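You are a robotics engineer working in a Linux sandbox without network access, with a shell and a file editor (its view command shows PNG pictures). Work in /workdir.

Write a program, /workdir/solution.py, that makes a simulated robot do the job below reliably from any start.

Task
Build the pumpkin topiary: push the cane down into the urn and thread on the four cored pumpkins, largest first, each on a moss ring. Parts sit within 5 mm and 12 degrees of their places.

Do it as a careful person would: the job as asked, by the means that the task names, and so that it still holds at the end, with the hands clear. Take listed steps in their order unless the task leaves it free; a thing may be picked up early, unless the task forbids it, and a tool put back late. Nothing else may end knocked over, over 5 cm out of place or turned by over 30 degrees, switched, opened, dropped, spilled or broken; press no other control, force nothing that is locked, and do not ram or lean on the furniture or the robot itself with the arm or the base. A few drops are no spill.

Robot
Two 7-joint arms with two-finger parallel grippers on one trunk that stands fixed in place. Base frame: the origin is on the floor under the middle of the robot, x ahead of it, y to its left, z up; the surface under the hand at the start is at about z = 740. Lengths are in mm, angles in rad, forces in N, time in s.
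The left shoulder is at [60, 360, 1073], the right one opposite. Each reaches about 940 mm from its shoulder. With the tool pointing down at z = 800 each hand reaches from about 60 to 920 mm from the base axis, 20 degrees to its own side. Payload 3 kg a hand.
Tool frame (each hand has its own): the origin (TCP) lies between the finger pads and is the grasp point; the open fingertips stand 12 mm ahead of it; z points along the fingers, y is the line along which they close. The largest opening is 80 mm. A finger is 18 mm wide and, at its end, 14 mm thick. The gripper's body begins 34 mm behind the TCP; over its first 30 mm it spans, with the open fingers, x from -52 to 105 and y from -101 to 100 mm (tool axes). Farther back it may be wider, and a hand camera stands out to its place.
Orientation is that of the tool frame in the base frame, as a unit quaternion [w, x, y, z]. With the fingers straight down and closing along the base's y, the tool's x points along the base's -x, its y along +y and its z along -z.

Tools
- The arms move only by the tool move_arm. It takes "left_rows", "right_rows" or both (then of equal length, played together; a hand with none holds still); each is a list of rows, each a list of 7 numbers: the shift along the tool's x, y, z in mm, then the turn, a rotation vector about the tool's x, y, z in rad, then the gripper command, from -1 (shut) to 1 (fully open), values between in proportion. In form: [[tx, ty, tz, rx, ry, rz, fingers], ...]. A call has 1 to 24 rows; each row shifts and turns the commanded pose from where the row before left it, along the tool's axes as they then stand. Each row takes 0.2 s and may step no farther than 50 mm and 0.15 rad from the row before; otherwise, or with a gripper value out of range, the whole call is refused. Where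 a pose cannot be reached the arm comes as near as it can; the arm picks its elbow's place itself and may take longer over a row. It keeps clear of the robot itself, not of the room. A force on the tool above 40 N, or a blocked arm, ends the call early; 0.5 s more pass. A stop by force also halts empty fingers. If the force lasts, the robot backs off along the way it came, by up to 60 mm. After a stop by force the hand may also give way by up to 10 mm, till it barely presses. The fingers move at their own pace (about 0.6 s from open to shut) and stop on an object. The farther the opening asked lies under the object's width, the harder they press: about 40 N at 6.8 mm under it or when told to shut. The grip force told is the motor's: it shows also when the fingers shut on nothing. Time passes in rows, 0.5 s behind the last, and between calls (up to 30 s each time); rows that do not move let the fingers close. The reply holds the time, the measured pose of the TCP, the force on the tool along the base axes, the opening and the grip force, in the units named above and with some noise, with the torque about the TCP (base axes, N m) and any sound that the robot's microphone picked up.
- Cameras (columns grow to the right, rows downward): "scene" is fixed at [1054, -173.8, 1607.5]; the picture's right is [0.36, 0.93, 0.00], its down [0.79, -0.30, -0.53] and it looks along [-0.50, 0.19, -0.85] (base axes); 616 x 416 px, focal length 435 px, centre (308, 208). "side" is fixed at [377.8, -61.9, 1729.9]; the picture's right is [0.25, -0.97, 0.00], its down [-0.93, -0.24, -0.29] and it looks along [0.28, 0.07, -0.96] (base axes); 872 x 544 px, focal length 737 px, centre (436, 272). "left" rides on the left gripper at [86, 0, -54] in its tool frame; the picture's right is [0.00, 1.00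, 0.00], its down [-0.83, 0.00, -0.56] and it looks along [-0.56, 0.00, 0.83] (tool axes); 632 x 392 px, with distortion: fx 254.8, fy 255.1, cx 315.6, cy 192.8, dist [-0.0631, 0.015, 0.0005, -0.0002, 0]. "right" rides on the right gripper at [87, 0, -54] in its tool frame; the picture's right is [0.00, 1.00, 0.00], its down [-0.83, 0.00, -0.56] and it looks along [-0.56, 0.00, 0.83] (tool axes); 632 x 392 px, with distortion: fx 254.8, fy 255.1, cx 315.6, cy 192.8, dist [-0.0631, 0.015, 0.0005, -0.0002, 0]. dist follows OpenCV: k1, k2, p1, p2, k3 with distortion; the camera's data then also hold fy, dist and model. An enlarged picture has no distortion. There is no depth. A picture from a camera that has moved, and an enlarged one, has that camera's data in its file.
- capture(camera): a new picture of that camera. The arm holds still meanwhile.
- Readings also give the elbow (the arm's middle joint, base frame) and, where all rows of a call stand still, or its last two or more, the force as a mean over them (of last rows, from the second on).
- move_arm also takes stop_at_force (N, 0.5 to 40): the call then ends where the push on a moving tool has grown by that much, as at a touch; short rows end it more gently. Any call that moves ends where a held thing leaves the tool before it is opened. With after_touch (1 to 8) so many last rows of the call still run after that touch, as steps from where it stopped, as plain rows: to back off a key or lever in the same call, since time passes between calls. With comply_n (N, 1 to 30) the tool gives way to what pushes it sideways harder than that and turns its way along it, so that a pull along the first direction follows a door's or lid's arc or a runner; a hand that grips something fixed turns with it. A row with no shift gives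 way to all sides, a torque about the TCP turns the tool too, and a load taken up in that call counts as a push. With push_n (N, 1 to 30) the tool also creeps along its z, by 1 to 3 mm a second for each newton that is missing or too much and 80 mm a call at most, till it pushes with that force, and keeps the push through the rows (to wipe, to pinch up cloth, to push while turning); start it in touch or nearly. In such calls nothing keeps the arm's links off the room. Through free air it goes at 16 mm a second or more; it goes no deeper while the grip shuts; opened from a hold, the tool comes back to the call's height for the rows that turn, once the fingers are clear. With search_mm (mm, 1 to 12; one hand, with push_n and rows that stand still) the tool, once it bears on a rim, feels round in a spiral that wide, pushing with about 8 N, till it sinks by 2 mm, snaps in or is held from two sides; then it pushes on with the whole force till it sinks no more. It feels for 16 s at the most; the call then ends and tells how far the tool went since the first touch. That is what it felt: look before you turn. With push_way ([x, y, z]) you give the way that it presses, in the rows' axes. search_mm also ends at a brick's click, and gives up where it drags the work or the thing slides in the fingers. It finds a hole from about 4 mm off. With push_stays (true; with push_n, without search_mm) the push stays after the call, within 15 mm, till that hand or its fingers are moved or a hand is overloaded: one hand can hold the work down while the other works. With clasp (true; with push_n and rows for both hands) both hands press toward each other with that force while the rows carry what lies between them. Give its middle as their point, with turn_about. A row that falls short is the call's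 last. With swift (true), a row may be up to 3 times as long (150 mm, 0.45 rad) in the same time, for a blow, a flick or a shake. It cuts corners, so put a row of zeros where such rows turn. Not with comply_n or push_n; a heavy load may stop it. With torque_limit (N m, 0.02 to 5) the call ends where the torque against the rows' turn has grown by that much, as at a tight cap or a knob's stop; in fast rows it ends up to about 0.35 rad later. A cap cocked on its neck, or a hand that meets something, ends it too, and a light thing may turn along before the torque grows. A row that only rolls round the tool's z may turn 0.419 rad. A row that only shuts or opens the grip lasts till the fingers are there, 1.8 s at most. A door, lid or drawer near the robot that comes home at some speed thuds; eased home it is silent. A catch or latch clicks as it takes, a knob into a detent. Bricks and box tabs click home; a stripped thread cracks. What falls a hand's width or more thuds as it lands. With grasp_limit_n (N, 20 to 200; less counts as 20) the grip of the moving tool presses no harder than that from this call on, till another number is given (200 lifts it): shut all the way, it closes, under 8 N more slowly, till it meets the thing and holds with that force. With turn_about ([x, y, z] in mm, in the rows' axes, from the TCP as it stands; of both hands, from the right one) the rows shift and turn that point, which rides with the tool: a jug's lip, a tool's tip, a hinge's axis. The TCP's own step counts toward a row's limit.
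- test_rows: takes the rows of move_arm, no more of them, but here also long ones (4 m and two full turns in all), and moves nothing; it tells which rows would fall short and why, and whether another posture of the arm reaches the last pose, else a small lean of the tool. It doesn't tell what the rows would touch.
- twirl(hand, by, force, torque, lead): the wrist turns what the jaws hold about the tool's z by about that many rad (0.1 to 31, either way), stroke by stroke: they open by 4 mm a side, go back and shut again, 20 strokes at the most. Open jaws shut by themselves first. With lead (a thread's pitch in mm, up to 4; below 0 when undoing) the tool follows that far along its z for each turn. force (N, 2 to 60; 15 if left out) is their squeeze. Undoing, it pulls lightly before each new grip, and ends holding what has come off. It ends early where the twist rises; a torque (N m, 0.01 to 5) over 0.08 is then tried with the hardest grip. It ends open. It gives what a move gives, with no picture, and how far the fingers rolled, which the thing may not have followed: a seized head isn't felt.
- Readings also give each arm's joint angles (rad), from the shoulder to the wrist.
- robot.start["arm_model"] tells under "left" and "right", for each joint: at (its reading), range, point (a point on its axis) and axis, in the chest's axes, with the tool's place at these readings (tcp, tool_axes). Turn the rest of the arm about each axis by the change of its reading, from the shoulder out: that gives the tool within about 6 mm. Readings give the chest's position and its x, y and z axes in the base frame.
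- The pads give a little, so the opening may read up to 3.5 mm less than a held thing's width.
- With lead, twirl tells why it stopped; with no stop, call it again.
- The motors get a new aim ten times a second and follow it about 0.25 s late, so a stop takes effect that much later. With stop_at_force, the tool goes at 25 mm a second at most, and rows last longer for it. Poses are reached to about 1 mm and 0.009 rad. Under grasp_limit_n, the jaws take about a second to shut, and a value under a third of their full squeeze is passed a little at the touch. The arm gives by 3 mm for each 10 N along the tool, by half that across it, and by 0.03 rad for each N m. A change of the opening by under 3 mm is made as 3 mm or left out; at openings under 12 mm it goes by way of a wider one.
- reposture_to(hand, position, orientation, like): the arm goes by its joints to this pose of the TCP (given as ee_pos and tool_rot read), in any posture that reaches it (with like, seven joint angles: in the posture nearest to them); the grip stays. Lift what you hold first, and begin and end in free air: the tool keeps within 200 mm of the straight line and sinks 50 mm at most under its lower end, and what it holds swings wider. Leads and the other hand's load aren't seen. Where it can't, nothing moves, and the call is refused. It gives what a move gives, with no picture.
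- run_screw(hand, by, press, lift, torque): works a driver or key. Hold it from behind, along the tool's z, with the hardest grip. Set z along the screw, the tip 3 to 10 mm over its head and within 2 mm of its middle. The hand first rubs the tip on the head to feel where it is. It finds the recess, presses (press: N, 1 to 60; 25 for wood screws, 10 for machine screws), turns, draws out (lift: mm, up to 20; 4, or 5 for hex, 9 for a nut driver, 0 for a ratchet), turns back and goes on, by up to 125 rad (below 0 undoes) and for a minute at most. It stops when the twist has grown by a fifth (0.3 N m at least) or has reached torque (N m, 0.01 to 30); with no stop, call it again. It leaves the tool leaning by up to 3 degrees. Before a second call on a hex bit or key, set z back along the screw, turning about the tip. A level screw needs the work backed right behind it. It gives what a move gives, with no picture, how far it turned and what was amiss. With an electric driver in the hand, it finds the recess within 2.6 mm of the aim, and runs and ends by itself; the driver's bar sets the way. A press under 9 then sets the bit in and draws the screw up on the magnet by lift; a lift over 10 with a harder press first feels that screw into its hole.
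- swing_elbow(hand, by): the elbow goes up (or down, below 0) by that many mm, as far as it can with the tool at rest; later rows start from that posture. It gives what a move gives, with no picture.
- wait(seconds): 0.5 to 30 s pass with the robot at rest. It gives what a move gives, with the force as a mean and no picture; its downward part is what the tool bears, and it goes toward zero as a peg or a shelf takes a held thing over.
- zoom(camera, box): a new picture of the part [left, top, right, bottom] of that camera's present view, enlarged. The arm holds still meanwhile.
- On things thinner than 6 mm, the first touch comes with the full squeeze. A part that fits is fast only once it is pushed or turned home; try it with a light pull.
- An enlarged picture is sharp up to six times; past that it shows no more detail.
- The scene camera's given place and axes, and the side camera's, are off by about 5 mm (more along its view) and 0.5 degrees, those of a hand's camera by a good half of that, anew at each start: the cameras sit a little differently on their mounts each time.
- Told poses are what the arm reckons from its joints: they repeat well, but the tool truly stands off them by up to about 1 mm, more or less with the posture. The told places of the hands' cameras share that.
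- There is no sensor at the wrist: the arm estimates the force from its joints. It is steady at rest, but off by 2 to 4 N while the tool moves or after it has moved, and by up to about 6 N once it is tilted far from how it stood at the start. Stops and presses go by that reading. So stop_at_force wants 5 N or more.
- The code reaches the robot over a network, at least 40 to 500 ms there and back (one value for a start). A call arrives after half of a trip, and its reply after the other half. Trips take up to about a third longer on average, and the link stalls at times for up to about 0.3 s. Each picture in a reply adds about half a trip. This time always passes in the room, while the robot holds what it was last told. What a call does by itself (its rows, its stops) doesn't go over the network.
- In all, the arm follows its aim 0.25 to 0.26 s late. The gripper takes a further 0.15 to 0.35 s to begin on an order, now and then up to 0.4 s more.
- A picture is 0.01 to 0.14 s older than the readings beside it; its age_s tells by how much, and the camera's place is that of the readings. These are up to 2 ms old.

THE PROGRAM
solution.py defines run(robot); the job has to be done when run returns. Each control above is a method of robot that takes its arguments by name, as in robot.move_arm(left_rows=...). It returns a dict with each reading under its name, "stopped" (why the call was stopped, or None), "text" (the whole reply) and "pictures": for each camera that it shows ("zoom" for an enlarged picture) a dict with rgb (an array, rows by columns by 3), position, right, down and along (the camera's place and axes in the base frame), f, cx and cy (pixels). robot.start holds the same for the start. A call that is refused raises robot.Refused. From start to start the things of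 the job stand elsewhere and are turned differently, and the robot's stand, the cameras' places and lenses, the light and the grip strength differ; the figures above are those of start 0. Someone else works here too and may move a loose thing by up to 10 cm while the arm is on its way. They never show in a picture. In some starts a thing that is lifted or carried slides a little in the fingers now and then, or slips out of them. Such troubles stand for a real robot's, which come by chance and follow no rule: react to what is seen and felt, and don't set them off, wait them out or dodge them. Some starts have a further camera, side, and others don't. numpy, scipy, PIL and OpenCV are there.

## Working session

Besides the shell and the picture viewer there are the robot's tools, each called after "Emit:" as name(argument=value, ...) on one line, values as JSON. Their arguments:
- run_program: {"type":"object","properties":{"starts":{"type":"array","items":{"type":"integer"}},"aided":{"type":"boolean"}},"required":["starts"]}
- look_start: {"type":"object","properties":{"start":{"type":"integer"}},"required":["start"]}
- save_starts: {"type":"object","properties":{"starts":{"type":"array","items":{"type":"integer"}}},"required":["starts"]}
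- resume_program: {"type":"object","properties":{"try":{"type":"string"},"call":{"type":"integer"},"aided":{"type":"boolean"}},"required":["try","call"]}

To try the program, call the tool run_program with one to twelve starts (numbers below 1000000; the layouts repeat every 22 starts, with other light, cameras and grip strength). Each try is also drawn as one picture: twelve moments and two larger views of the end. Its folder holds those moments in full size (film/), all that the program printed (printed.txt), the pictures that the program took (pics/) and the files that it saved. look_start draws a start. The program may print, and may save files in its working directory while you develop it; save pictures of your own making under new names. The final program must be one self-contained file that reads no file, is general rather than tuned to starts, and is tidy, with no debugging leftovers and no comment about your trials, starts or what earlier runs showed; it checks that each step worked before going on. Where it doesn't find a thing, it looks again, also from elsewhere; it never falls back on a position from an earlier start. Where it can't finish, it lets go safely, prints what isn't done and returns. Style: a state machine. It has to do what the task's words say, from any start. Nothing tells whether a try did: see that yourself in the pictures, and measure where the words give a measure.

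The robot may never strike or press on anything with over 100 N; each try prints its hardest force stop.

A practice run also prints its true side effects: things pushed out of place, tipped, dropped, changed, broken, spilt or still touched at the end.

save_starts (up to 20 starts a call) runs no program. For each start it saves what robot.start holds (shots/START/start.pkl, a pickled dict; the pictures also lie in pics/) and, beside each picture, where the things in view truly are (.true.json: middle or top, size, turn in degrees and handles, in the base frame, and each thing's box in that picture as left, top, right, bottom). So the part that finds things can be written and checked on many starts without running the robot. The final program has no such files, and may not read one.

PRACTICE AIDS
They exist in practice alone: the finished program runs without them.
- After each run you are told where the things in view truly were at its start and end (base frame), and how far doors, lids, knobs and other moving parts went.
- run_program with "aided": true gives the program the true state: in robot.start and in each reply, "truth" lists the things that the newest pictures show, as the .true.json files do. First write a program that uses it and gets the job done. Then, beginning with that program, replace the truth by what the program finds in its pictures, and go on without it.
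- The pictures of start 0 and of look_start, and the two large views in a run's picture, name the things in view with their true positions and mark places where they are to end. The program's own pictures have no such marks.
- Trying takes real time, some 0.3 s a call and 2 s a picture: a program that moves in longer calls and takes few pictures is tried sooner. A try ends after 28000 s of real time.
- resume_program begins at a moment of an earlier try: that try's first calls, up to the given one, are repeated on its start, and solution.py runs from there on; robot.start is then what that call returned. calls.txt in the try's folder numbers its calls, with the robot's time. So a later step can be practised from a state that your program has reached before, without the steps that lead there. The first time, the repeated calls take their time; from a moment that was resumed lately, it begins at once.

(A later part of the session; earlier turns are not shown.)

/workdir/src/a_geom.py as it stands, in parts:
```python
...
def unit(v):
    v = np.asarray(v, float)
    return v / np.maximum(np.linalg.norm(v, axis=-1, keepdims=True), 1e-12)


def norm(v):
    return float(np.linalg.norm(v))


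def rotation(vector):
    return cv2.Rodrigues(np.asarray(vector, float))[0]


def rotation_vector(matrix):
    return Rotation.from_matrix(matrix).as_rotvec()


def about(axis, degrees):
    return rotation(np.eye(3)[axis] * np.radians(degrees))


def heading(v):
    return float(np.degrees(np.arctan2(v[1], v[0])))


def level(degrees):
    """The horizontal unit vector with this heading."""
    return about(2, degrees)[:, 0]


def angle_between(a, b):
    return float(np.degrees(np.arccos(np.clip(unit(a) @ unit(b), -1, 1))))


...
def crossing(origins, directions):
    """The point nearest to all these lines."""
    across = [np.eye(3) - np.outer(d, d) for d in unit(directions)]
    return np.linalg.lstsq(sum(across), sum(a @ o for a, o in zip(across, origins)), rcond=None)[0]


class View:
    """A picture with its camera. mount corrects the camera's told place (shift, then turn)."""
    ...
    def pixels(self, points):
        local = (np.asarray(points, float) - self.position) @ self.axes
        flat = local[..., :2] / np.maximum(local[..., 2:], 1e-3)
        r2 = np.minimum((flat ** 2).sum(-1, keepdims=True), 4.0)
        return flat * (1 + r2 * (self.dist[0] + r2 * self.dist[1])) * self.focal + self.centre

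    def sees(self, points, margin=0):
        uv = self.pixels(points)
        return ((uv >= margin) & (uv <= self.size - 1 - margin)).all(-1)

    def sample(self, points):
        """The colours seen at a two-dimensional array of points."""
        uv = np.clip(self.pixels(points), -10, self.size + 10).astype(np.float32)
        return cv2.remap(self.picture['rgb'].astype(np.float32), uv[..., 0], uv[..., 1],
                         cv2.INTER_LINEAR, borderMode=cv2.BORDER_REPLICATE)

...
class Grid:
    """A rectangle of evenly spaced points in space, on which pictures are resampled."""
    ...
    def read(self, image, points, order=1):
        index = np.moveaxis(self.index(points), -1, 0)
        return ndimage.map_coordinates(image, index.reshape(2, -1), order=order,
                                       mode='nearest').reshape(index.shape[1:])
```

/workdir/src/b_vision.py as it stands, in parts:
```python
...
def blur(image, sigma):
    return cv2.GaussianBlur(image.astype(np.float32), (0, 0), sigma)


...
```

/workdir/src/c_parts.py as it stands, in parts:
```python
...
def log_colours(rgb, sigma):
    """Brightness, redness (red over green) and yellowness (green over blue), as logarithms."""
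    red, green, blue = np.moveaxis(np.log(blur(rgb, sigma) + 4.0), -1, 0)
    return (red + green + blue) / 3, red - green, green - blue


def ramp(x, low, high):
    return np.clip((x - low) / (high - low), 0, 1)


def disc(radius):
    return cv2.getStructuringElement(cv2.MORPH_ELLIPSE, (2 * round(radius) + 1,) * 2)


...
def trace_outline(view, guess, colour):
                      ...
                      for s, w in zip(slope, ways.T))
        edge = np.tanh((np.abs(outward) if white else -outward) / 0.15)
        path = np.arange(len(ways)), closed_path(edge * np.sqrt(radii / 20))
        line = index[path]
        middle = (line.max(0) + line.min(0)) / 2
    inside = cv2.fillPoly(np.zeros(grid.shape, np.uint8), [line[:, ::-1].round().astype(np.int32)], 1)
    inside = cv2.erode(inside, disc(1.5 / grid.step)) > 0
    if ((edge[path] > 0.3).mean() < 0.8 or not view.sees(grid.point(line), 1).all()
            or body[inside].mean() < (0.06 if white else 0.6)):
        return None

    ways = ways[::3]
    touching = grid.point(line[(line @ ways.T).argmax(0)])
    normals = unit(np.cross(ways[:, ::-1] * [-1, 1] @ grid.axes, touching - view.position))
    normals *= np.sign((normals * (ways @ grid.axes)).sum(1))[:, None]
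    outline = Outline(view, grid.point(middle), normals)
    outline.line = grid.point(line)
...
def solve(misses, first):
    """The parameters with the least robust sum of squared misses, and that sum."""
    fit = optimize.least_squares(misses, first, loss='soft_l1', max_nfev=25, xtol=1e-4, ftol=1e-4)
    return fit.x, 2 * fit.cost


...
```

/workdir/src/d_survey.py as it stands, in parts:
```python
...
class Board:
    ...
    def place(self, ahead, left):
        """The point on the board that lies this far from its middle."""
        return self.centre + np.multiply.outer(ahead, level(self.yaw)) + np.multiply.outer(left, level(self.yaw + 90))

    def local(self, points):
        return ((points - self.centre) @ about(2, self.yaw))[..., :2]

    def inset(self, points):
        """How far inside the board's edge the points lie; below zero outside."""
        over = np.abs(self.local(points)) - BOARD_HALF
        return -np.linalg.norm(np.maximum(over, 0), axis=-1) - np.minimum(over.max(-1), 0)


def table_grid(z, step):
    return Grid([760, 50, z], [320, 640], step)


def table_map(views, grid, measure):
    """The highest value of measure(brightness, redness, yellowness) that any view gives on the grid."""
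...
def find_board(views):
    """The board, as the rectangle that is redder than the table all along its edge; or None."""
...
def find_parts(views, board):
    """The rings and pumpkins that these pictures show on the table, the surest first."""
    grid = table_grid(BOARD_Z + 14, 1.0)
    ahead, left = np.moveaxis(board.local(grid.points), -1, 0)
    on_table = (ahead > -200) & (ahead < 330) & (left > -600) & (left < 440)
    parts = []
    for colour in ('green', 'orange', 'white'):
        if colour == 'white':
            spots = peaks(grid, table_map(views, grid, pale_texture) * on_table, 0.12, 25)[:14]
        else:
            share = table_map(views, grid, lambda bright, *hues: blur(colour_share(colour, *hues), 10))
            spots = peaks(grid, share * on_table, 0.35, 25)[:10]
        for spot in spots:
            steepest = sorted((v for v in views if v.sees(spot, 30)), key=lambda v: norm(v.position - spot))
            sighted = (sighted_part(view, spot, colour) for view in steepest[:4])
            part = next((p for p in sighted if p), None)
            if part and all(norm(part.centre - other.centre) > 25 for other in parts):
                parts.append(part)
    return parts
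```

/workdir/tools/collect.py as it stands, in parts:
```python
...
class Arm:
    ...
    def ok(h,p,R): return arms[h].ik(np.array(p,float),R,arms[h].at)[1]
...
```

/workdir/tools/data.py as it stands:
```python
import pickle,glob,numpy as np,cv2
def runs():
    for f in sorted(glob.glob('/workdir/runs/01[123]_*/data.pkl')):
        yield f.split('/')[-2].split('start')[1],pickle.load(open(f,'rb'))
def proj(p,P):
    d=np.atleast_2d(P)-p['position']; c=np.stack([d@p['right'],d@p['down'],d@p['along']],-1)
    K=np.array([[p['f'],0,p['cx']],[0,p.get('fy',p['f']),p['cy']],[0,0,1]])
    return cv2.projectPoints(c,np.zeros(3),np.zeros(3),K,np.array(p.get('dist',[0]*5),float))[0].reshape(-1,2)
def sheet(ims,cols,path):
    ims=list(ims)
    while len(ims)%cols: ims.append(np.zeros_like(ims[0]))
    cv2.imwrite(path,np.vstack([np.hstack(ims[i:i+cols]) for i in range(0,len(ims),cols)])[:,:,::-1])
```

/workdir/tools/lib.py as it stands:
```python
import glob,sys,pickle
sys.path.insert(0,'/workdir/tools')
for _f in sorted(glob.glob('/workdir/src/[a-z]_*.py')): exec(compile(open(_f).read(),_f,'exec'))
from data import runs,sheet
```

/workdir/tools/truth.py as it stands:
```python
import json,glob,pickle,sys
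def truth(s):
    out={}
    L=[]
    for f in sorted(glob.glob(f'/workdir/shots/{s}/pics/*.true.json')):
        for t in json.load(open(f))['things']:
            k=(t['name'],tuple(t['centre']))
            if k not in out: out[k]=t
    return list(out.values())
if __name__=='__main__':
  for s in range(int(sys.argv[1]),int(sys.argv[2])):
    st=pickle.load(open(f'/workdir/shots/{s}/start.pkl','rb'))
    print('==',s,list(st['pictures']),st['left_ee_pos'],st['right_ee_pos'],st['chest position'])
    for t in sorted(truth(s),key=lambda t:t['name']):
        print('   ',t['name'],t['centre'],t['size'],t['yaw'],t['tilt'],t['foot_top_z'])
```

View /workdir/view/a.png

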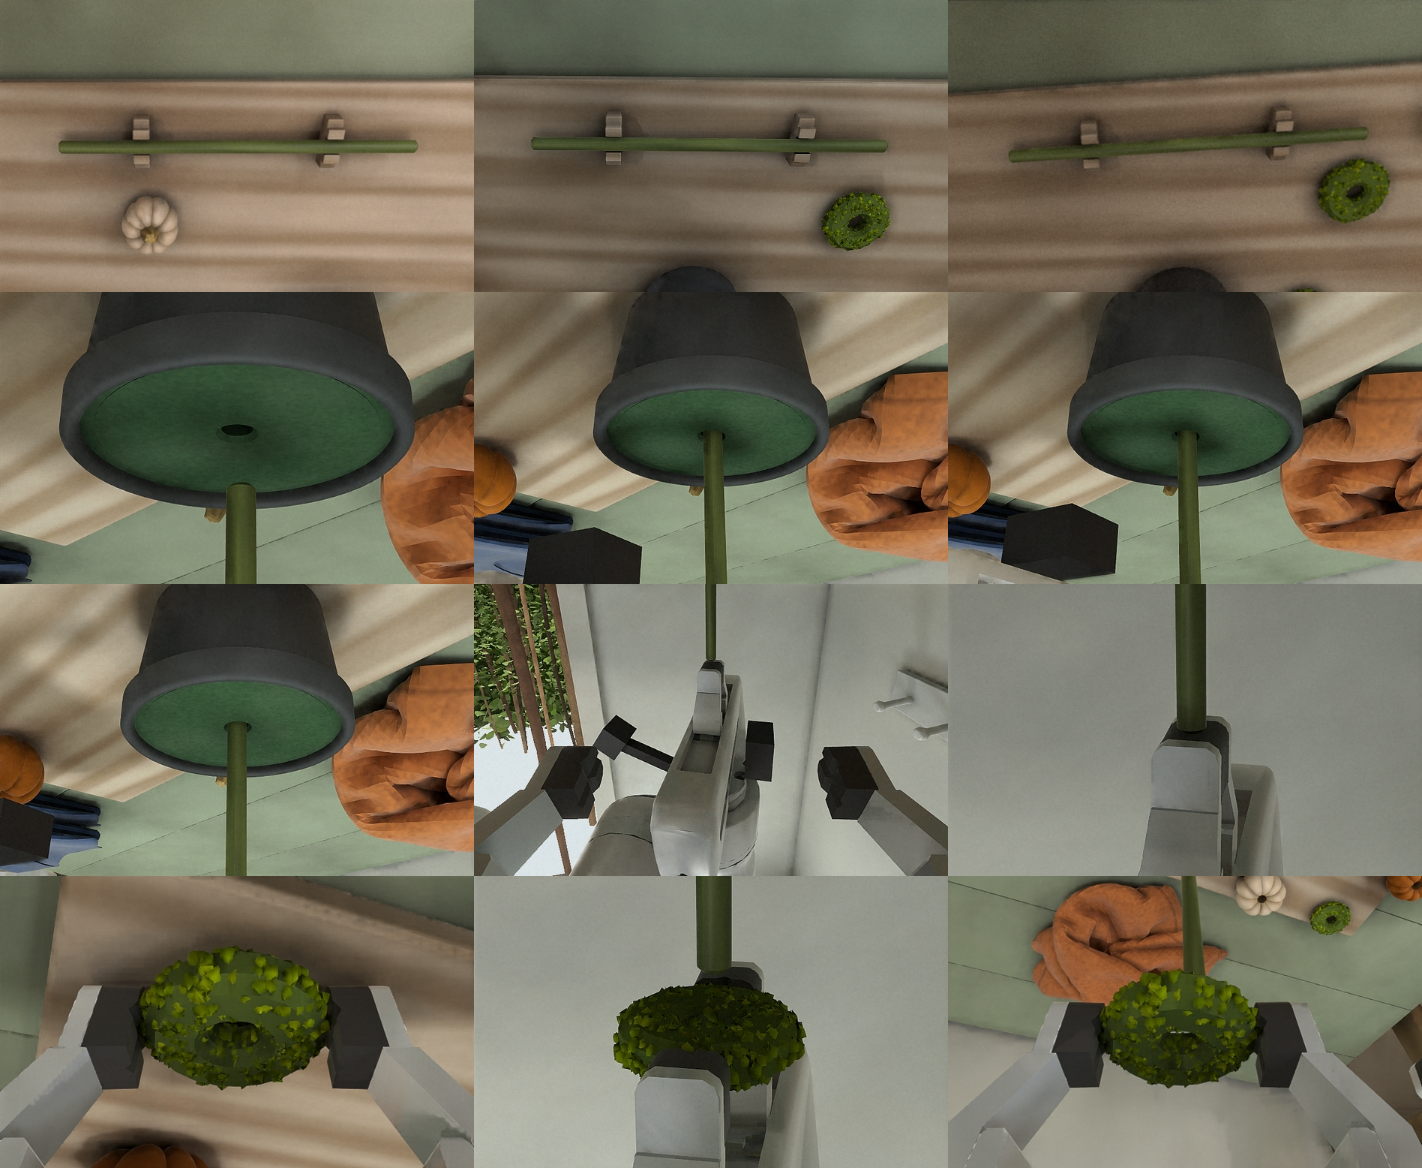

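```bash
cd /workdir; cat > /tmp/a.py <<'E'
import sys,pickle; sys.path.insert(0,'/workdir/tools')
from truth import truth
import numpy as np
names={}
for s in range(22):
    T=truth(s); b=[t for t in T if 'board' in t['name']]
    for t in T:
        if t['name'].startswith(('iron','garden','moss','large','medium','small','stemmed','topi')): continue
        names.setdefault(t['name'],[]).append((s,(np.array(t['centre'])-(b[0]['centre'] if b else 0))[:2].tolist(),t['size'],t['foot_top_z']))
for n,L in names.items(): print(n,len(L),L[:5])
st=pickle.load(open('/workdir/shots/0/start.pkl','rb'))
for h in('left','right'): print({k:np.round(v,2).tolist() for k,v in st['arm_model'][h].items()})
for s in range(0,40,3):
    st=pickle.load(open(f'/workdir/shots/{s}/start.pkl','rb')); print(st['left_ee_pos'],st['right_ee_pos'],st['left_tool_rot'],st['right_tool_rot'],st['chest position'],st['chest axes'][0])
E
python3 /tmp/a.py; grep -i "shirt" runs/012_start3/printed.txt | head -5
```

```text
folded blue t-shirt 36 [(0, [52.0, -451.0], [189.0, 229.0, 21.0], [761.0, 782.0]), (0, [50.0, -448.0], [189.0, 229.0, 21.0], [738.0, 762.0]), (1, [57.0, -404.0], [189.0, 229.0, 21.0], [761.0, 782.0]), (1, [55.0, -401.0], [189.0, 229.0, 21.0], [738.0, 762.0]), (2, [48.0, -403.0], [189.0, 229.0, 21.0], [761.0, 782.0])]
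index card 1 [(2, [121.0, 650.0], [127.0, 76.0, 1.0], [880.0, 881.0])]Traceback (most recent call last):
  File "/tmp/a.py", line 12, in <module>
    for h in('left','right'): print({k:np.round(v,2).tolist() for k,v in st['arm_model'][h].items()})
                                       ~~~~~~~~^^^^^
    return _wrapfunc(a, 'round', decimals=decimals, out=out)
    return _wrapit(obj, method, *args, **kwds)
    result = getattr(arr, method)(*args, **kwds)
numpy._core._exceptions._UFuncOutputCastingError: Cannot cast ufunc 'multiply' output from dtype('float64') to dtype('bool') with casting rule 'same_kind'
```

```bash
cd /workdir; cat > /tmp/a.py <<'E'
import sys,pickle
import numpy as np
st=pickle.load(open('/workdir/shots/0/start.pkl','rb'))
for h in('right',): print(st['arm_model'][h])
for s in range(0,40,4):
    st=pickle.load(open(f'/workdir/shots/{s}/start.pkl','rb')); print(st['left_ee_pos'],st['right_ee_pos'],st['left_tool_rot'],st['chest position'],st['chest axes'][0])
exec(open('/workdir/tools/lib.py').read())
M=pickle.load(open('/workdir/tools/mounts.pkl','rb'))
s,d=next(x for x in runs() if x[0]=='100')
V=[View(x['pic'],M[s,x['hand']]) for x in d['shots'] if x['tag']=='survey']
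B=find_board(V); best=None
Z=np.arange(740,830,3); C=[]
for z in Z:
    g=Grid(B.place(240,0)+[0,0,z-752],[130,150],1.5); a,b=[np.log(v.sample(g.points)[...,0]+4) for v in V]
    a,b=[x-blur(x,8) for x in(a,b)]; C.append(blur(a*b,6)/np.sqrt(blur(a*a,6)*blur(b*b,6)))
H=Z[np.argmax(C,0)]; ok=np.max(C,0)>.7
g=Grid(B.place(240,0)+[0,0,10],[130,150],1.5); red=log_colours(V[0].sample(g.points),1)[1]>.4
for i in range(15,g.shape[0],10): print(round(B.local(g.points[i,0])[0]),' '.join(f'{H[i,j]-740:3d}' if ok[i,j] and red[i,j] else '  .' for j in range(30,g.shape[1]-30,8)))
E
python3 /tmp/a.py
```

```text
{'at': [0.08604, -0.01152, 0.0185, 2.22198, -0.00035, 0.93201, 0.10489], 'range': [[-2.86234, 2.86234], [-1.72788, 1.72788], [-2.86234, 2.86234], [0.10472, 3.03687], [-2.86234, 2.86234], [-0.57596, 3.12414], [-3.64774, 2.07694]], 'point': [[60.0, -360.0, 0.0], [60.0, -360.0, 0.0], [56.4, -360.3, 316.0], [138.4, -351.7, 316.9], [493.8, -314.5, 153.9], [493.8, -314.5, 153.9], [581.2, -305.3, 46.8]], 'axis': [[0.0, 0.0, 1.0], [-0.0859, 0.9963, 0.0], [-0.0114, -0.001, 0.9999], [-0.1044, 0.9945, -0.0002], [0.7979, 0.0836, -0.597], [-0.1046, 0.9945, -0.0005], [-0.0009, -0.0006, -1.0]], 'slides': [False, False, False, False, False, False, False], 'tcp': [581.1, -305.4, -53.2], 'tool_axes': [[-1.0, 0.0002, 0.0009], [0.0002, 1.0, -0.0006], [-0.0009, -0.0006, -1.0]]}
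[641.5, 204.8, 1035.4] [581.0, -305.8, 1019.9] [0.0, 0.001, 1.0, -0.001] [-0.1, 0.1, 1072.8] [1.0, -0.0004, 0.0]
[589.9, 188.7, 1070.2] [570.1, -230.5, 1037.9] [0.001, 0.0, 1.0, 0.0] [0.1, -0.1, 1072.9] [1.0, -0.0004, 0.0]
[451.4, 328.4, 1051.9] [671.8, -148.3, 1108.9] [0.0, 0.001, 1.0, 0.0] [-0.0, -0.0, 1072.8] [1.0, -0.0004, 0.0]
[488.2, 244.2, 1104.8] [541.6, -203.5, 1071.9] [0.001, 0.001, 1.0, 0.0] [-0.1, 0.1, 1073.1] [1.0, -0.0004, 0.0]
[547.6, 337.3, 1102.1] [668.1, -198.6, 1098.1] [0.0, 0.0, 1.0, 0.0] [-0.0, -0.0, 1073.0] [1.0, -0.0004, 0.0]
[577.9, 160.1, 1040.7] [479.6, -213.6, 1039.3] [0.0, 0.0, 1.0, 0.0] [-0.1, -0.1, 1072.9] [1.0, 0.0, 0.0]
[605.9, 262.9, 1039.8] [573.5, -182.3, 1119.6] [0.0, 0.0, 1.0, 0.0] [-0.1, -0.1, 1072.9] [1.0, -0.0004, 0.0]
[634.1, 234.3, 1077.6] [594.8, -165.1, 1044.6] [0.0, 0.0, 1.0, 0.0] [-0.1, -0.2, 1073.1] [1.0, -0.0004, 0.0]
[482.3, 234.3, 1101.5] [596.1, -219.0, 1070.1] [0.0, 0.0, 1.0, 0.0] [-0.1, -0.1, 1073.1] [1.0, -0.0004, 0.0]
[532.4, 298.0, 1070.4] [405.7, -61.9, 1115.1] [0.0, 0.0, 1.0, 0.0] [-0.1, -0.1, 1073.0] [1.0, -0.0004, 0.0]
134   .   .   .   .   .   .   .   .   .   .   .   .   .   .   .   .   .   .
149   .   .   .   .   .   .   .   .   .   .   .   .   .   .   .   .   .   .
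164   .   .   .   .   .   .  21  33  12   .  30  18   .   .   .   .   .   .
179   .   .   .   .  18  18  15  27  33  30  30  27   9   6   .   .   .   .
194   .   .   .  33  36  36  30  33  30  27  27  27  27   6   6   .   .   .
209   .   .   .   .  33  33  33  33  30  27  27  27  27  24   6   6   .   6
224   .   .   .   .   .   .  45  45  27   .  42  42  45  36  30   9   6  21
239   .   .   .   .   .  42  45  48  48  48  45  45  45  36   .  24  21  12
254   .   .   .   .   .  42  45  48  60  60  57  63  45  39   .  15   .   .
269   .   .   .   .   .  36  39  45  84  81  75  45  45  54   .   .   .   .
284   .   .   .   .   .  27  30  72  72  69  69  66  39  54  51   .   .   .
299   .   .   .   .   .  18  18  72  78  78  66  66   .   .   .   .   .   .
314   .   .   .   .   .   6   9  72  72  72  66  63   .   .   .   .   .   .
329   .   .   .   .   .   0   0   0   .  63  60  60  54   .   .   .   .   .
344   .   .   .   .   .   .   .   .   .   .   .   .   .   .   .   .   .   .
359   .   .   .   .   .   .   .   .   .   .   .   .   .   .   .   .   .   .
```

```bash
cd /workdir
python3 - <<'E'
p='src/d_survey.py'; s=open(p).read()
s=s.replace('''    ahead, left = np.moveaxis(board.local(grid.points), -1, 0)
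    on_table = (ahead > -200) & (ahead < 330) & (left > -600) & (left < 440)
''','''    on_table = board.near(grid.points)
''')
s=s.replace('''

def table_grid(''','''
    def near(self, points):
        """Whether the points lie over the part of the table round the board."""
        ahead, left = np.moveaxis(self.local(points), -1, 0)
        return (ahead > -200) & (ahead < 350) & (left > -600) & (left < 440)


def table_grid(''')
s=s.replace('''            if part and all(norm(part.centre - other.centre) > 25 for other in parts):
                parts.append(part)
    return parts
''','''            if part and all(norm(part.centre - other.centre) > 25 for other in parts):
                parts.append(part)
    return parts


def cloth_heights(views, board, parts, grid):
    """How high the orange and blue cloth beside the board may reach, on this grid."""
    cloth = table_map(views, grid, lambda bright, redness, yellowness: (redness > 0.38) | (yellowness < -0.15)) > 0
    cloth &= board.near(grid.points) & (board.inset(grid.points) < 0) & (board.local(grid.points)[..., 0] > -150)
    for part in parts:
        cloth &= np.linalg.norm((grid.points - part.centre)[..., :2], axis=-1) > part.kind.radius + 12
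    cloth = cv2.morphologyEx(ndimage.binary_fill_holes(cloth).astype(np.uint8), cv2.MORPH_OPEN, disc(14 / grid.step))
    return TABLE_Z + cloth * np.minimum(28 + 0.7 * grid.step * ndimage.distance_transform_edt(cloth), 85)
''')
open(p,'w').write(s)
p='src/c_parts.py'; s=open(p).read()
s=s.replace("< (0.06 if white else 0.6)","< (0.04 if white else 0.6)")
open(p,'w').write(s)
E
cat > src/e_cane.py <<'E'
# ---------------------------------------------------------------------------------------------
# The cane
# ---------------------------------------------------------------------------------------------

def olive_share(redness, yellowness):
    """How surely each pixel has the cane's colour."""
    return (ramp(yellowness, 0.28, 0.4) * ramp(yellowness, 0.95, 0.75)
            * ramp(redness, 0.17, 0.07) * ramp(redness, -0.32, -0.2))


def find_lying_cane(views, board):
    """The two ends of the longest thin olive line on the table, roughly; or None."""
    grid = table_grid(BOARD_Z + 10, 1.0)

    def measure(bright, redness, yellowness):
        olive = olive_share(blur(redness, 1), blur(yellowness, 1)).astype(np.float32)
        return cv2.morphologyEx(olive, cv2.MORPH_TOPHAT, disc(9))

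    lines = []
    for view in views:
        thin = (table_map([view], grid, measure) > 0.4) & board.near(grid.points)
        thin = cv2.erode(thin.astype(np.uint8), disc(1))
        found = cv2.HoughLinesP(thin, 1, np.pi / 360, 80, minLineLength=110, maxLineGap=14)
        lines += [] if found is None else [(view, grid.point(line.reshape(2, 2)[:, ::-1])) for line in found]
    lines.sort(key=lambda line: abs(norm(line[1][0] - line[1][1]) - CANE_LENGTH))
    for view, ends in lines[:12]:
        traced = trace_cane(view, *ends, slack=8)
        if traced is not None and abs(norm(traced[0] - traced[1]) - CANE_LENGTH) < 35:
            return traced
    return None


def trace_cane(view, a, b, slack):
    """Points on the lines of sight to the ends of the cane that runs within slack of a and b.

    Where something hides an end, the point is the last of the cane that shows. None if no cane is there.
    """
    middle, along, reach = (a + b) / 2, unit(b - a), norm(b - a) / 2
    grid = Grid(middle, [reach + slack + 30, slack + 12], 0.4, [along, unit(np.cross(along, middle - view.position))])
    seen = view.sees(grid.points, 1)
    bright, redness, yellowness = log_colours(view.sample(grid.points), 1.2)
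    edge = np.sqrt(sum(np.gradient(image, axis=1) ** 2 for image in (0.5 * bright, redness, yellowness)))
    edge = ndimage.maximum_filter1d(np.tanh(ndimage.uniform_filter1d(edge, 5, axis=0) / 0.04), 3, axis=1)
    radius = round(CANE_RADIUS / grid.step)
    olive = ndimage.uniform_filter1d(olive_share(redness, yellowness), 2 * radius - 1, axis=1)
    bar = np.minimum(np.roll(edge, radius, 1), np.roll(edge, -radius, 1)) * olive * seen

    rows = np.arange(grid.shape[0])
    share = (rows - grid.middle[0]) * grid.step / reach
    core = rows[np.abs(share) < 1][::5]

    def columns(offsets, rows):
        return grid.middle[1] + (offsets[..., :1] * (1 - share[rows]) + offsets[..., 1:] * (1 + share[rows])) / 2 / grid.step

    offsets = np.zeros(2)
    for span, step in ((slack, 1.0), (1.0, 0.2)):
        steps = np.arange(-span, span + step / 2, step)
        trials = offsets + np.stack(np.meshgrid(steps, steps), -1).reshape(-1, 2)
        at = columns(trials, core)
        scores = ndimage.map_coordinates(blur(bar, 1.5), [np.broadcast_to(core, at.shape), at], order=1).mean(1)
        offsets = trials[scores.argmax()]

    def along_line(image, width):
        return ndimage.map_coordinates(ndimage.uniform_filter1d(image, width, axis=1), [rows, columns(offsets, rows)], order=1)

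    sure = along_line(bar, 1) > 0.3
    if sure.sum() * grid.step < 0.6 * reach:
        return None
    hues = np.stack([along_line(redness, radius), along_line(yellowness, radius)], -1)
    like = ramp(np.linalg.norm(hues - np.median(hues[sure], axis=0), axis=1), 0.22, 0.1) * along_line(1.0 * seen, 1)
    total = np.r_[0, np.cumsum(like * (0.7 + 0.3 * ndimage.maximum_filter1d(sure, 25)) - 0.45)]
    last = (total - np.minimum.accumulate(total)).argmax()
    first = total[:last + 1].argmin()
    ends = []
    for row, inward in ((first, along), (last - 1, -along)):
        end = grid.point([row, columns(offsets, [row])[0]])
        slant = np.radians(angle_between(along, end - view.position))
        ends.append(end + inward * (CANE_RADIUS - 0.6) * min(abs(1 / np.tan(slant)), 3))
    return np.array(ends)


E
cat > src/f_arm.py <<'E'
# ---------------------------------------------------------------------------------------------
# The arms
# ---------------------------------------------------------------------------------------------

CAMERA_AT = np.array([86.0, 0.0, -54.0])
CAMERA_AXES = np.array([[0.0, 1.0, 0.0], [-0.8275, 0.0, -0.5615], [-0.5615, 0.0, 0.8275]]).T
FULL_OPENING = 80.0


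class Trouble(Exception):
    """A step did not go as planned."""


@dataclass(frozen=True)
class Pose:
    p: np.ndarray
    R: np.ndarray

    @classmethod
    def bringing(cls, local, point, R):
        """The pose with orientation R that brings the tool's point local to this point."""
        return cls(point - R @ local, R)

    def at(self, local):
        return self.p + np.asarray(local, float) @ self.R.T

    def local(self, points):
        return (points - self.p) @ self.R

    def moved(self, shift):
        return Pose(self.p + shift, self.R)

    def back(self, distance):
        return self.moved(-distance * self.R[:, 2])

    def towards(self, goal, step=40.0):
        """Evenly spaced poses from here to the goal, without this one."""
        turn = rotation_vector(self.R.T @ goal.R)
        count = max(1, int(np.ceil(max(norm(goal.p - self.p) / step, norm(turn) / 0.12))))
        return [Pose(self.p + (goal.p - self.p) * t, self.R @ rotation(turn * t)) for t in np.arange(1, count + 1) / count]


def pointing(yaw, lean=0.0):
    """The tool pointing down, then tipped by lean toward the heading yaw; its camera looks that way."""
    return about(2, yaw) @ np.diag([-1.0, 1.0, -1.0]) @ about(1, -lean)


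def tilting(axis):
    """The shortest turn that takes the vertical to this axis."""
    return rotation(unit(np.cross(UP, axis)) * np.radians(angle_between(UP, axis)))


class Kinematics:
    SPARE = np.array([0.1, 0.1, 0.1, 0.1, 0.1, 0.12, 0.15])
    STRAIGHTEST = 0.75

    def __init__(self, model, chest):
        self.zero = np.array(model['at'], float)
        self.points = np.array(model['point'], float) + chest
        self.axes = unit(model['axis'])
        self.tool = Pose(np.array(model['tcp'], float) + chest, np.array(model['tool_axes'], float).T)
        self.low, self.high = np.array(model['range'], float).T + [self.SPARE, -self.SPARE]
        self.low[3] = self.STRAIGHTEST
        self.shoulder = self.points[0]

    def forward(self, q):
        """The tool's pose, and a point on each joint's axis, and the axes."""
        R, shift, points, axes = np.eye(3), np.zeros(3), [], []
        for point, axis, angle in zip(self.points, self.axes, q - self.zero):
            points.append(R @ point + shift)
            axes.append(R @ axis)
            R = R @ rotation(axis * angle)
            shift = points[-1] - R @ point
        return Pose(R @ self.tool.p + shift, R @ self.tool.R), np.array(points), np.array(axes)

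    def inverse(self, pose, q):
        """The joint angles nearest to q for this pose, or None."""
        for _ in range(30):
            tool, points, axes = self.forward(q)
            error = np.r_[(pose.p - tool.p) / 300, cv2.Rodrigues(pose.R @ tool.R.T)[0].ravel()]
            if norm(error) < 3e-3:
                return q
            jacobian = np.vstack([np.cross(axes, tool.p - points).T / 300, axes.T])
            change = jacobian.T @ np.linalg.solve(jacobian @ jacobian.T + 2e-3 * np.eye(6), error)
            q = q + change * min(1.0, 0.35 / np.abs(change).max())
        return None

    def allowed(self, q):
        return q is not None and bool(((q >= self.low) & (q <= self.high)).all())

    def posture(self, pose):
        """The natural joint angles for this pose, or None if it is out of reach."""
        wrist = pose.at([0, 0, -207]) - self.shoulder
        if norm(wrist) > 815:
            return None
        q = np.array([np.radians(heading(wrist)), 0.45, 0.0, 1.6, 0.0, 1.1, 0.0])
        turn = self.forward(q)[0].R.T @ pose.R
        q[6] = np.arctan2(turn[1, 0] - turn[0, 1], turn[0, 0] + turn[1, 1])
        q = self.inverse(pose, q)
        if q is not None:
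            middle = (self.low[6] + self.high[6]) / 2
            q[6] = middle + (q[6] - middle + np.pi) % (2 * np.pi) - np.pi
        return q if self.allowed(q) else None

    def link_balls(self, q):
        """Balls [x, y, z, radius] that cover the arm from the elbow to the wrist."""
        elbow, wrist = self.forward(q)[1][3:5]
        return np.c_[elbow + np.linspace(0, 1, 8)[:, None] * (wrist - elbow), np.linspace(72, 62, 8)]


def box_balls(low, high, radius, spacing):
    """Balls [x, y, z, radius] that line a box from inside."""
    lines = [np.linspace(a + radius, b - radius, 2 + int((b - a - 2 * radius) / spacing)) for a, b in zip(low, high)]
    points = np.stack(np.meshgrid(*lines, indexing='ij'), -1)
    shell = np.ones(points.shape[:3], bool)
    shell[1:-1, 1:-1, 1:-1] = False
    return np.c_[points[shell], np.full(shell.sum(), radius)]


HAND_BALLS = np.vstack([
    box_balls([-24, -101, -62], [24, 101, -34], 8, 19),
    [[0, y, -70, 33] for y in range(-70, 71, 20)],
    box_balls([-53, -26, -84], [-24, 26, -34], 6, 20),
    box_balls([72, -18, -88], [116, 18, -44], 9, 18),
    [[45, 0, -100, 14], [65, 0, -88, 14]],
    [[0, 0, z, radius] for z, radius in ((-120, 46), (-150, 48), (-180, 56), (-215, 60), (-250, 56))]])


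def hand_balls(opening):
    """Balls in the tool's frame that cover the hand with its fingers open this far."""
    fingers = [[x, side * (opening / 2 + y), z, 2.0] for side in (-1, 1) for x in (-7, 7)
               for z, thick in ((10, 14), (2, 15), (-8, 18), (-18, 22), (-28, 26)) for y in (2, thick / 2, thick - 2)]
    return np.vstack([fingers, HAND_BALLS])


def placed(pose, balls):
    return np.c_[pose.at(balls[:, :3]), balls[:, 3]]


@dataclass
class Load:
    """What a hand holds, in the tool's frame. For the cane, kind is None and the axis points to its top."""
    kind: Kind
    centre: np.ndarray
    axis: np.ndarray

    def balls(self):
        if self.kind is None:
            return np.c_[self.centre + np.linspace(-0.5, 0.5, 15)[:, None] * CANE_LENGTH * self.axis, np.full(15, CANE_RADIUS)]
        across = np.array([level(way) for way in range(0, 360, 45)]) @ tilting(self.axis).T
        return np.c_[self.centre + across * (self.kind.radius - self.kind.half), np.full(8, self.kind.half + 1)]


class Arm:
    """One arm with its hand and camera."""

    def __init__(self, robot, side, readings):
        self.robot, self.side, self.readings = robot, side, readings
        self.outward = 1 if side == 'left' else -1
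        self.kinematics = Kinematics(robot.start['arm_model'][side], np.array(robot.start['chest position'], float))
        self.lens = robot.start['pictures'][side]
        self.mount = np.zeros(6)
        self.opening = FULL_OPENING
        self.load = None

    @property
    def pose(self):
        w, x, y, z = self.readings[self.side + '_tool_rot']
        return Pose(np.array(self.readings[self.side + '_ee_pos'], float), Rotation.from_quat([x, y, z, w]).as_matrix())

    @property
    def joints(self):
        return np.array(self.readings[self.side + '_joint angles'], float)

    @property
    def width(self):
        return self.readings[self.side + '_grip_width']

    def bearing(self, point):
        """The heading from the shoulder to this point."""
        return heading(point - self.kinematics.shoulder)

    def balls(self):
        """The hand as it is now, with what it holds, in the tool's frame."""
        hand = hand_balls(self.width)
        return hand if self.load is None else np.vstack([hand, self.load.balls()])

    def send(self, rows, **options):
        """Plays the rows; returns why they were stopped, or None."""
        for first in range(0, len(rows), 24):
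            reply = self.robot.move_arm(**{self.side + '_rows': [
                [float(v) for v in row] + [self.opening / 40 - 1] for row in rows[first:first + 24]]}, **options)
            self.readings.update(reply)
            if reply['stopped']:
                return reply['stopped']
        return None

    def follow(self, poses, **options):
        """Moves through these poses; returns why it was stopped, or None."""
        rows, here = [], self.pose
        for goal in poses:
            for pose in here.towards(goal, 45.0):
                rows.append(np.r_[here.local(pose.p), rotation_vector(here.R.T @ pose.R)])
                here = pose
        stopped = self.send(rows, **options)
        if self.load and self.width < (4.0 if self.load.kind is None else 1.2 * self.load.kind.half):
            self.load = None
            raise Trouble(f'the {self.side} hand lost what it held')
        return stopped

    def glide(self, poses):
        """Moves through free air."""
        stopped = self.follow(poses)
        if stopped:
            raise Trouble(f'the {self.side} arm was stopped: {stopped}')

    def feel(self, goal, force=9.0, step=5.0):
        """Moves slowly straight to the goal; tells whether it touched something on the way."""
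        return bool(self.follow(self.pose.towards(goal, step), stop_at_force=force))

    def settle(self, goal):
        """Moves the short way to the goal and takes up what is left over."""
        self.glide(self.pose.towards(goal, 20.0))
        for _ in range(2):
            if norm(self.pose.p - goal.p) > 0.6 or norm(rotation_vector(self.pose.R.T @ goal.R)) > 0.006:
                self.glide([goal])

    def fingers(self, opening):
        self.opening = min(opening, FULL_OPENING)
        self.send([np.zeros(6)])

    def camera(self, pose=None):
        """The hand's camera with the tool at this pose, for telling what it would see."""
        pose = pose or self.pose
        right, down, along = (pose.R @ CAMERA_AXES).T
        return View(dict(self.lens, position=pose.at(CAMERA_AT), right=right, down=down, along=along), self.mount)

    def picture(self):
        return View(self.robot.capture(camera=self.side)['pictures'][self.side], self.mount)

    def zoom(self, low, high):
        """An enlarged picture of the part of the view between these corners, in pixels."""
        size = self.camera().size
        box = np.r_[np.clip(low, 0, size - 30), np.clip(high, 30, size)]
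        return View(self.robot.zoom(camera=self.side, box=[int(v) for v in box])['pictures']['zoom'], self.mount)

    def close_up(self, points, around):
        """An enlarged picture of these points and what lies this far round them."""
        camera = self.camera()
        corners = np.array([[-1, -1, 0], [1, -1, 0], [-1, 1, 0], [1, 1, 0]]) @ camera.axes.T * around
        uv = camera.pixels(np.reshape(points, (-1, 1, 3)) + corners).reshape(-1, 2)
        return self.zoom(uv.min(0), uv.max(0))


E
cat > /tmp/a.py <<'E'
exec(open('/workdir/tools/lib.py').read())
import time,json
M=pickle.load(open('/workdir/tools/mounts.pkl','rb'))
np.set_printoptions(precision=1,suppress=True,linewidth=200)
for s,d in runs():
    t0=time.time()
    V=[View(x['pic'],M[s,x['hand']]) for x in d['shots'] if x['tag']=='survey']
    B=find_board(V); E=find_lying_cane(V,B); c=np.array([t for t in d['truth'] if 'cane' in t['name']][0]['centre'])
    if E is None: print(s,'none'); continue
    C=[View(x['pic'],M[s,x['hand']]) for x in d['shots'] if x['tag']=='cane']
    T=[trace_cane(v,*E,slack=15) for v in C]
    P=np.array([crossing([v.position for v in C],[t[i]-v.position for t,v in zip(T,C)]) for i in(0,1)])
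    print(s,E.mean(0)-c,round(norm(E[0]-E[1]),1),P.mean(0)-c,round(norm(P[0]-P[1]),1),round(P[0,2]-P[1,2],1),round(time.time()-t0,1))
def load(f):
    p=json.load(open(f+'.json')); p['rgb']=cv2.imread(f+'.png')[:,:,::-1].copy(); return View(p)
ims=[]
for f,a,b in(('007_start12/pics/019_zoom',[754,-19,830],[754,-19,900]),('007_start12/pics/028_zoom',[754,-19,808],[754,-19,900]),('008_start12/pics/053_zoom',[754,-19,900],[754,-19,990]),('008_start12/pics/070_zoom',[754,-19,900],[754,-19,990]),('008_start12/pics/071_zoom',[754,-19,900],[754,-19,990])):
    v=load('/workdir/runs/'+f); T=trace_cane(v,np.array(a,float),np.array(b,float),12); print(T if T is None else T.ravel())
E
python3 /tmp/a.py
```

```text
18 [ 3.  -3.9 -6.3] 223.5 [ 1.6 -0.6 -3.4] 223.9 -2.0 1.1
2 [ 2.1 -1.7 -6.6] 223.5 [ 1.4 -0.1 -2.1] 222.7 0.0 0.8
100 [ 1.  -1.9 -6. ] 222.3 [-0.2  1.1 -0.3] 221.8 0.1 0.7
109 [ 1.4 -3.4 -6.8] 223.4 [ 0.  -0.5 -1. ] 222.1 0.2 0.8
11 [ 1.3  1.3 -6.5] 223.9 [ 0.2 -0.4 -0.8] 221.8 0.6 0.7
14 [ 1.2  1.3 -6.2] 224.3 [ 0.1 -0.4 -0.4] 221.4 -0.3 0.8
25 [ 1.2 -2.2 -5.9] 222.8 [ 0.9 -1.  -2. ] 222.2 -2.2 0.8
3 [ 2.4 -2.  -6. ] 223.5 [ 0.4 -0.7  0. ] 221.5 -2.5 0.7
42 [ 1.6  1.7 -5.8] 223.5 [ 0.8  0.1 -1.4] 221.9 0.5 0.7
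48 [ 2.6  0.9 -6.1] 224.0 [ 1.7 -0.4 -0.8] 221.6 -0.2 0.8
50 [ 1.9  0.9 -6.5] 223.9 [ 1.2 -0.6 -1.3] 222.4 1.6 0.7
59 [ 0.1 -2.2 -5.4] 222.2 [-1.1  0.1  0.3] 221.0 -0.2 0.8
8 [ 1.7 -3.3 -6.7] 223.9 [ 1.5 -0.5 -1.9] 222.6 0.1 0.7
80 [ 1.9  2.8 -6.3] 225.0 [0.3 0.6 0.5] 222.1 -0.2 1.0
[754.9 -18.2 828.  754.9 -18.2 852.4]
[754.3 -18.7 810.9 755.6 -17.7 871.2]
[755.2 -18.8 954.4 755.2 -18.8 993.4]
None
[753.6 -18.  923.4 753.  -16.3 982.5]
```

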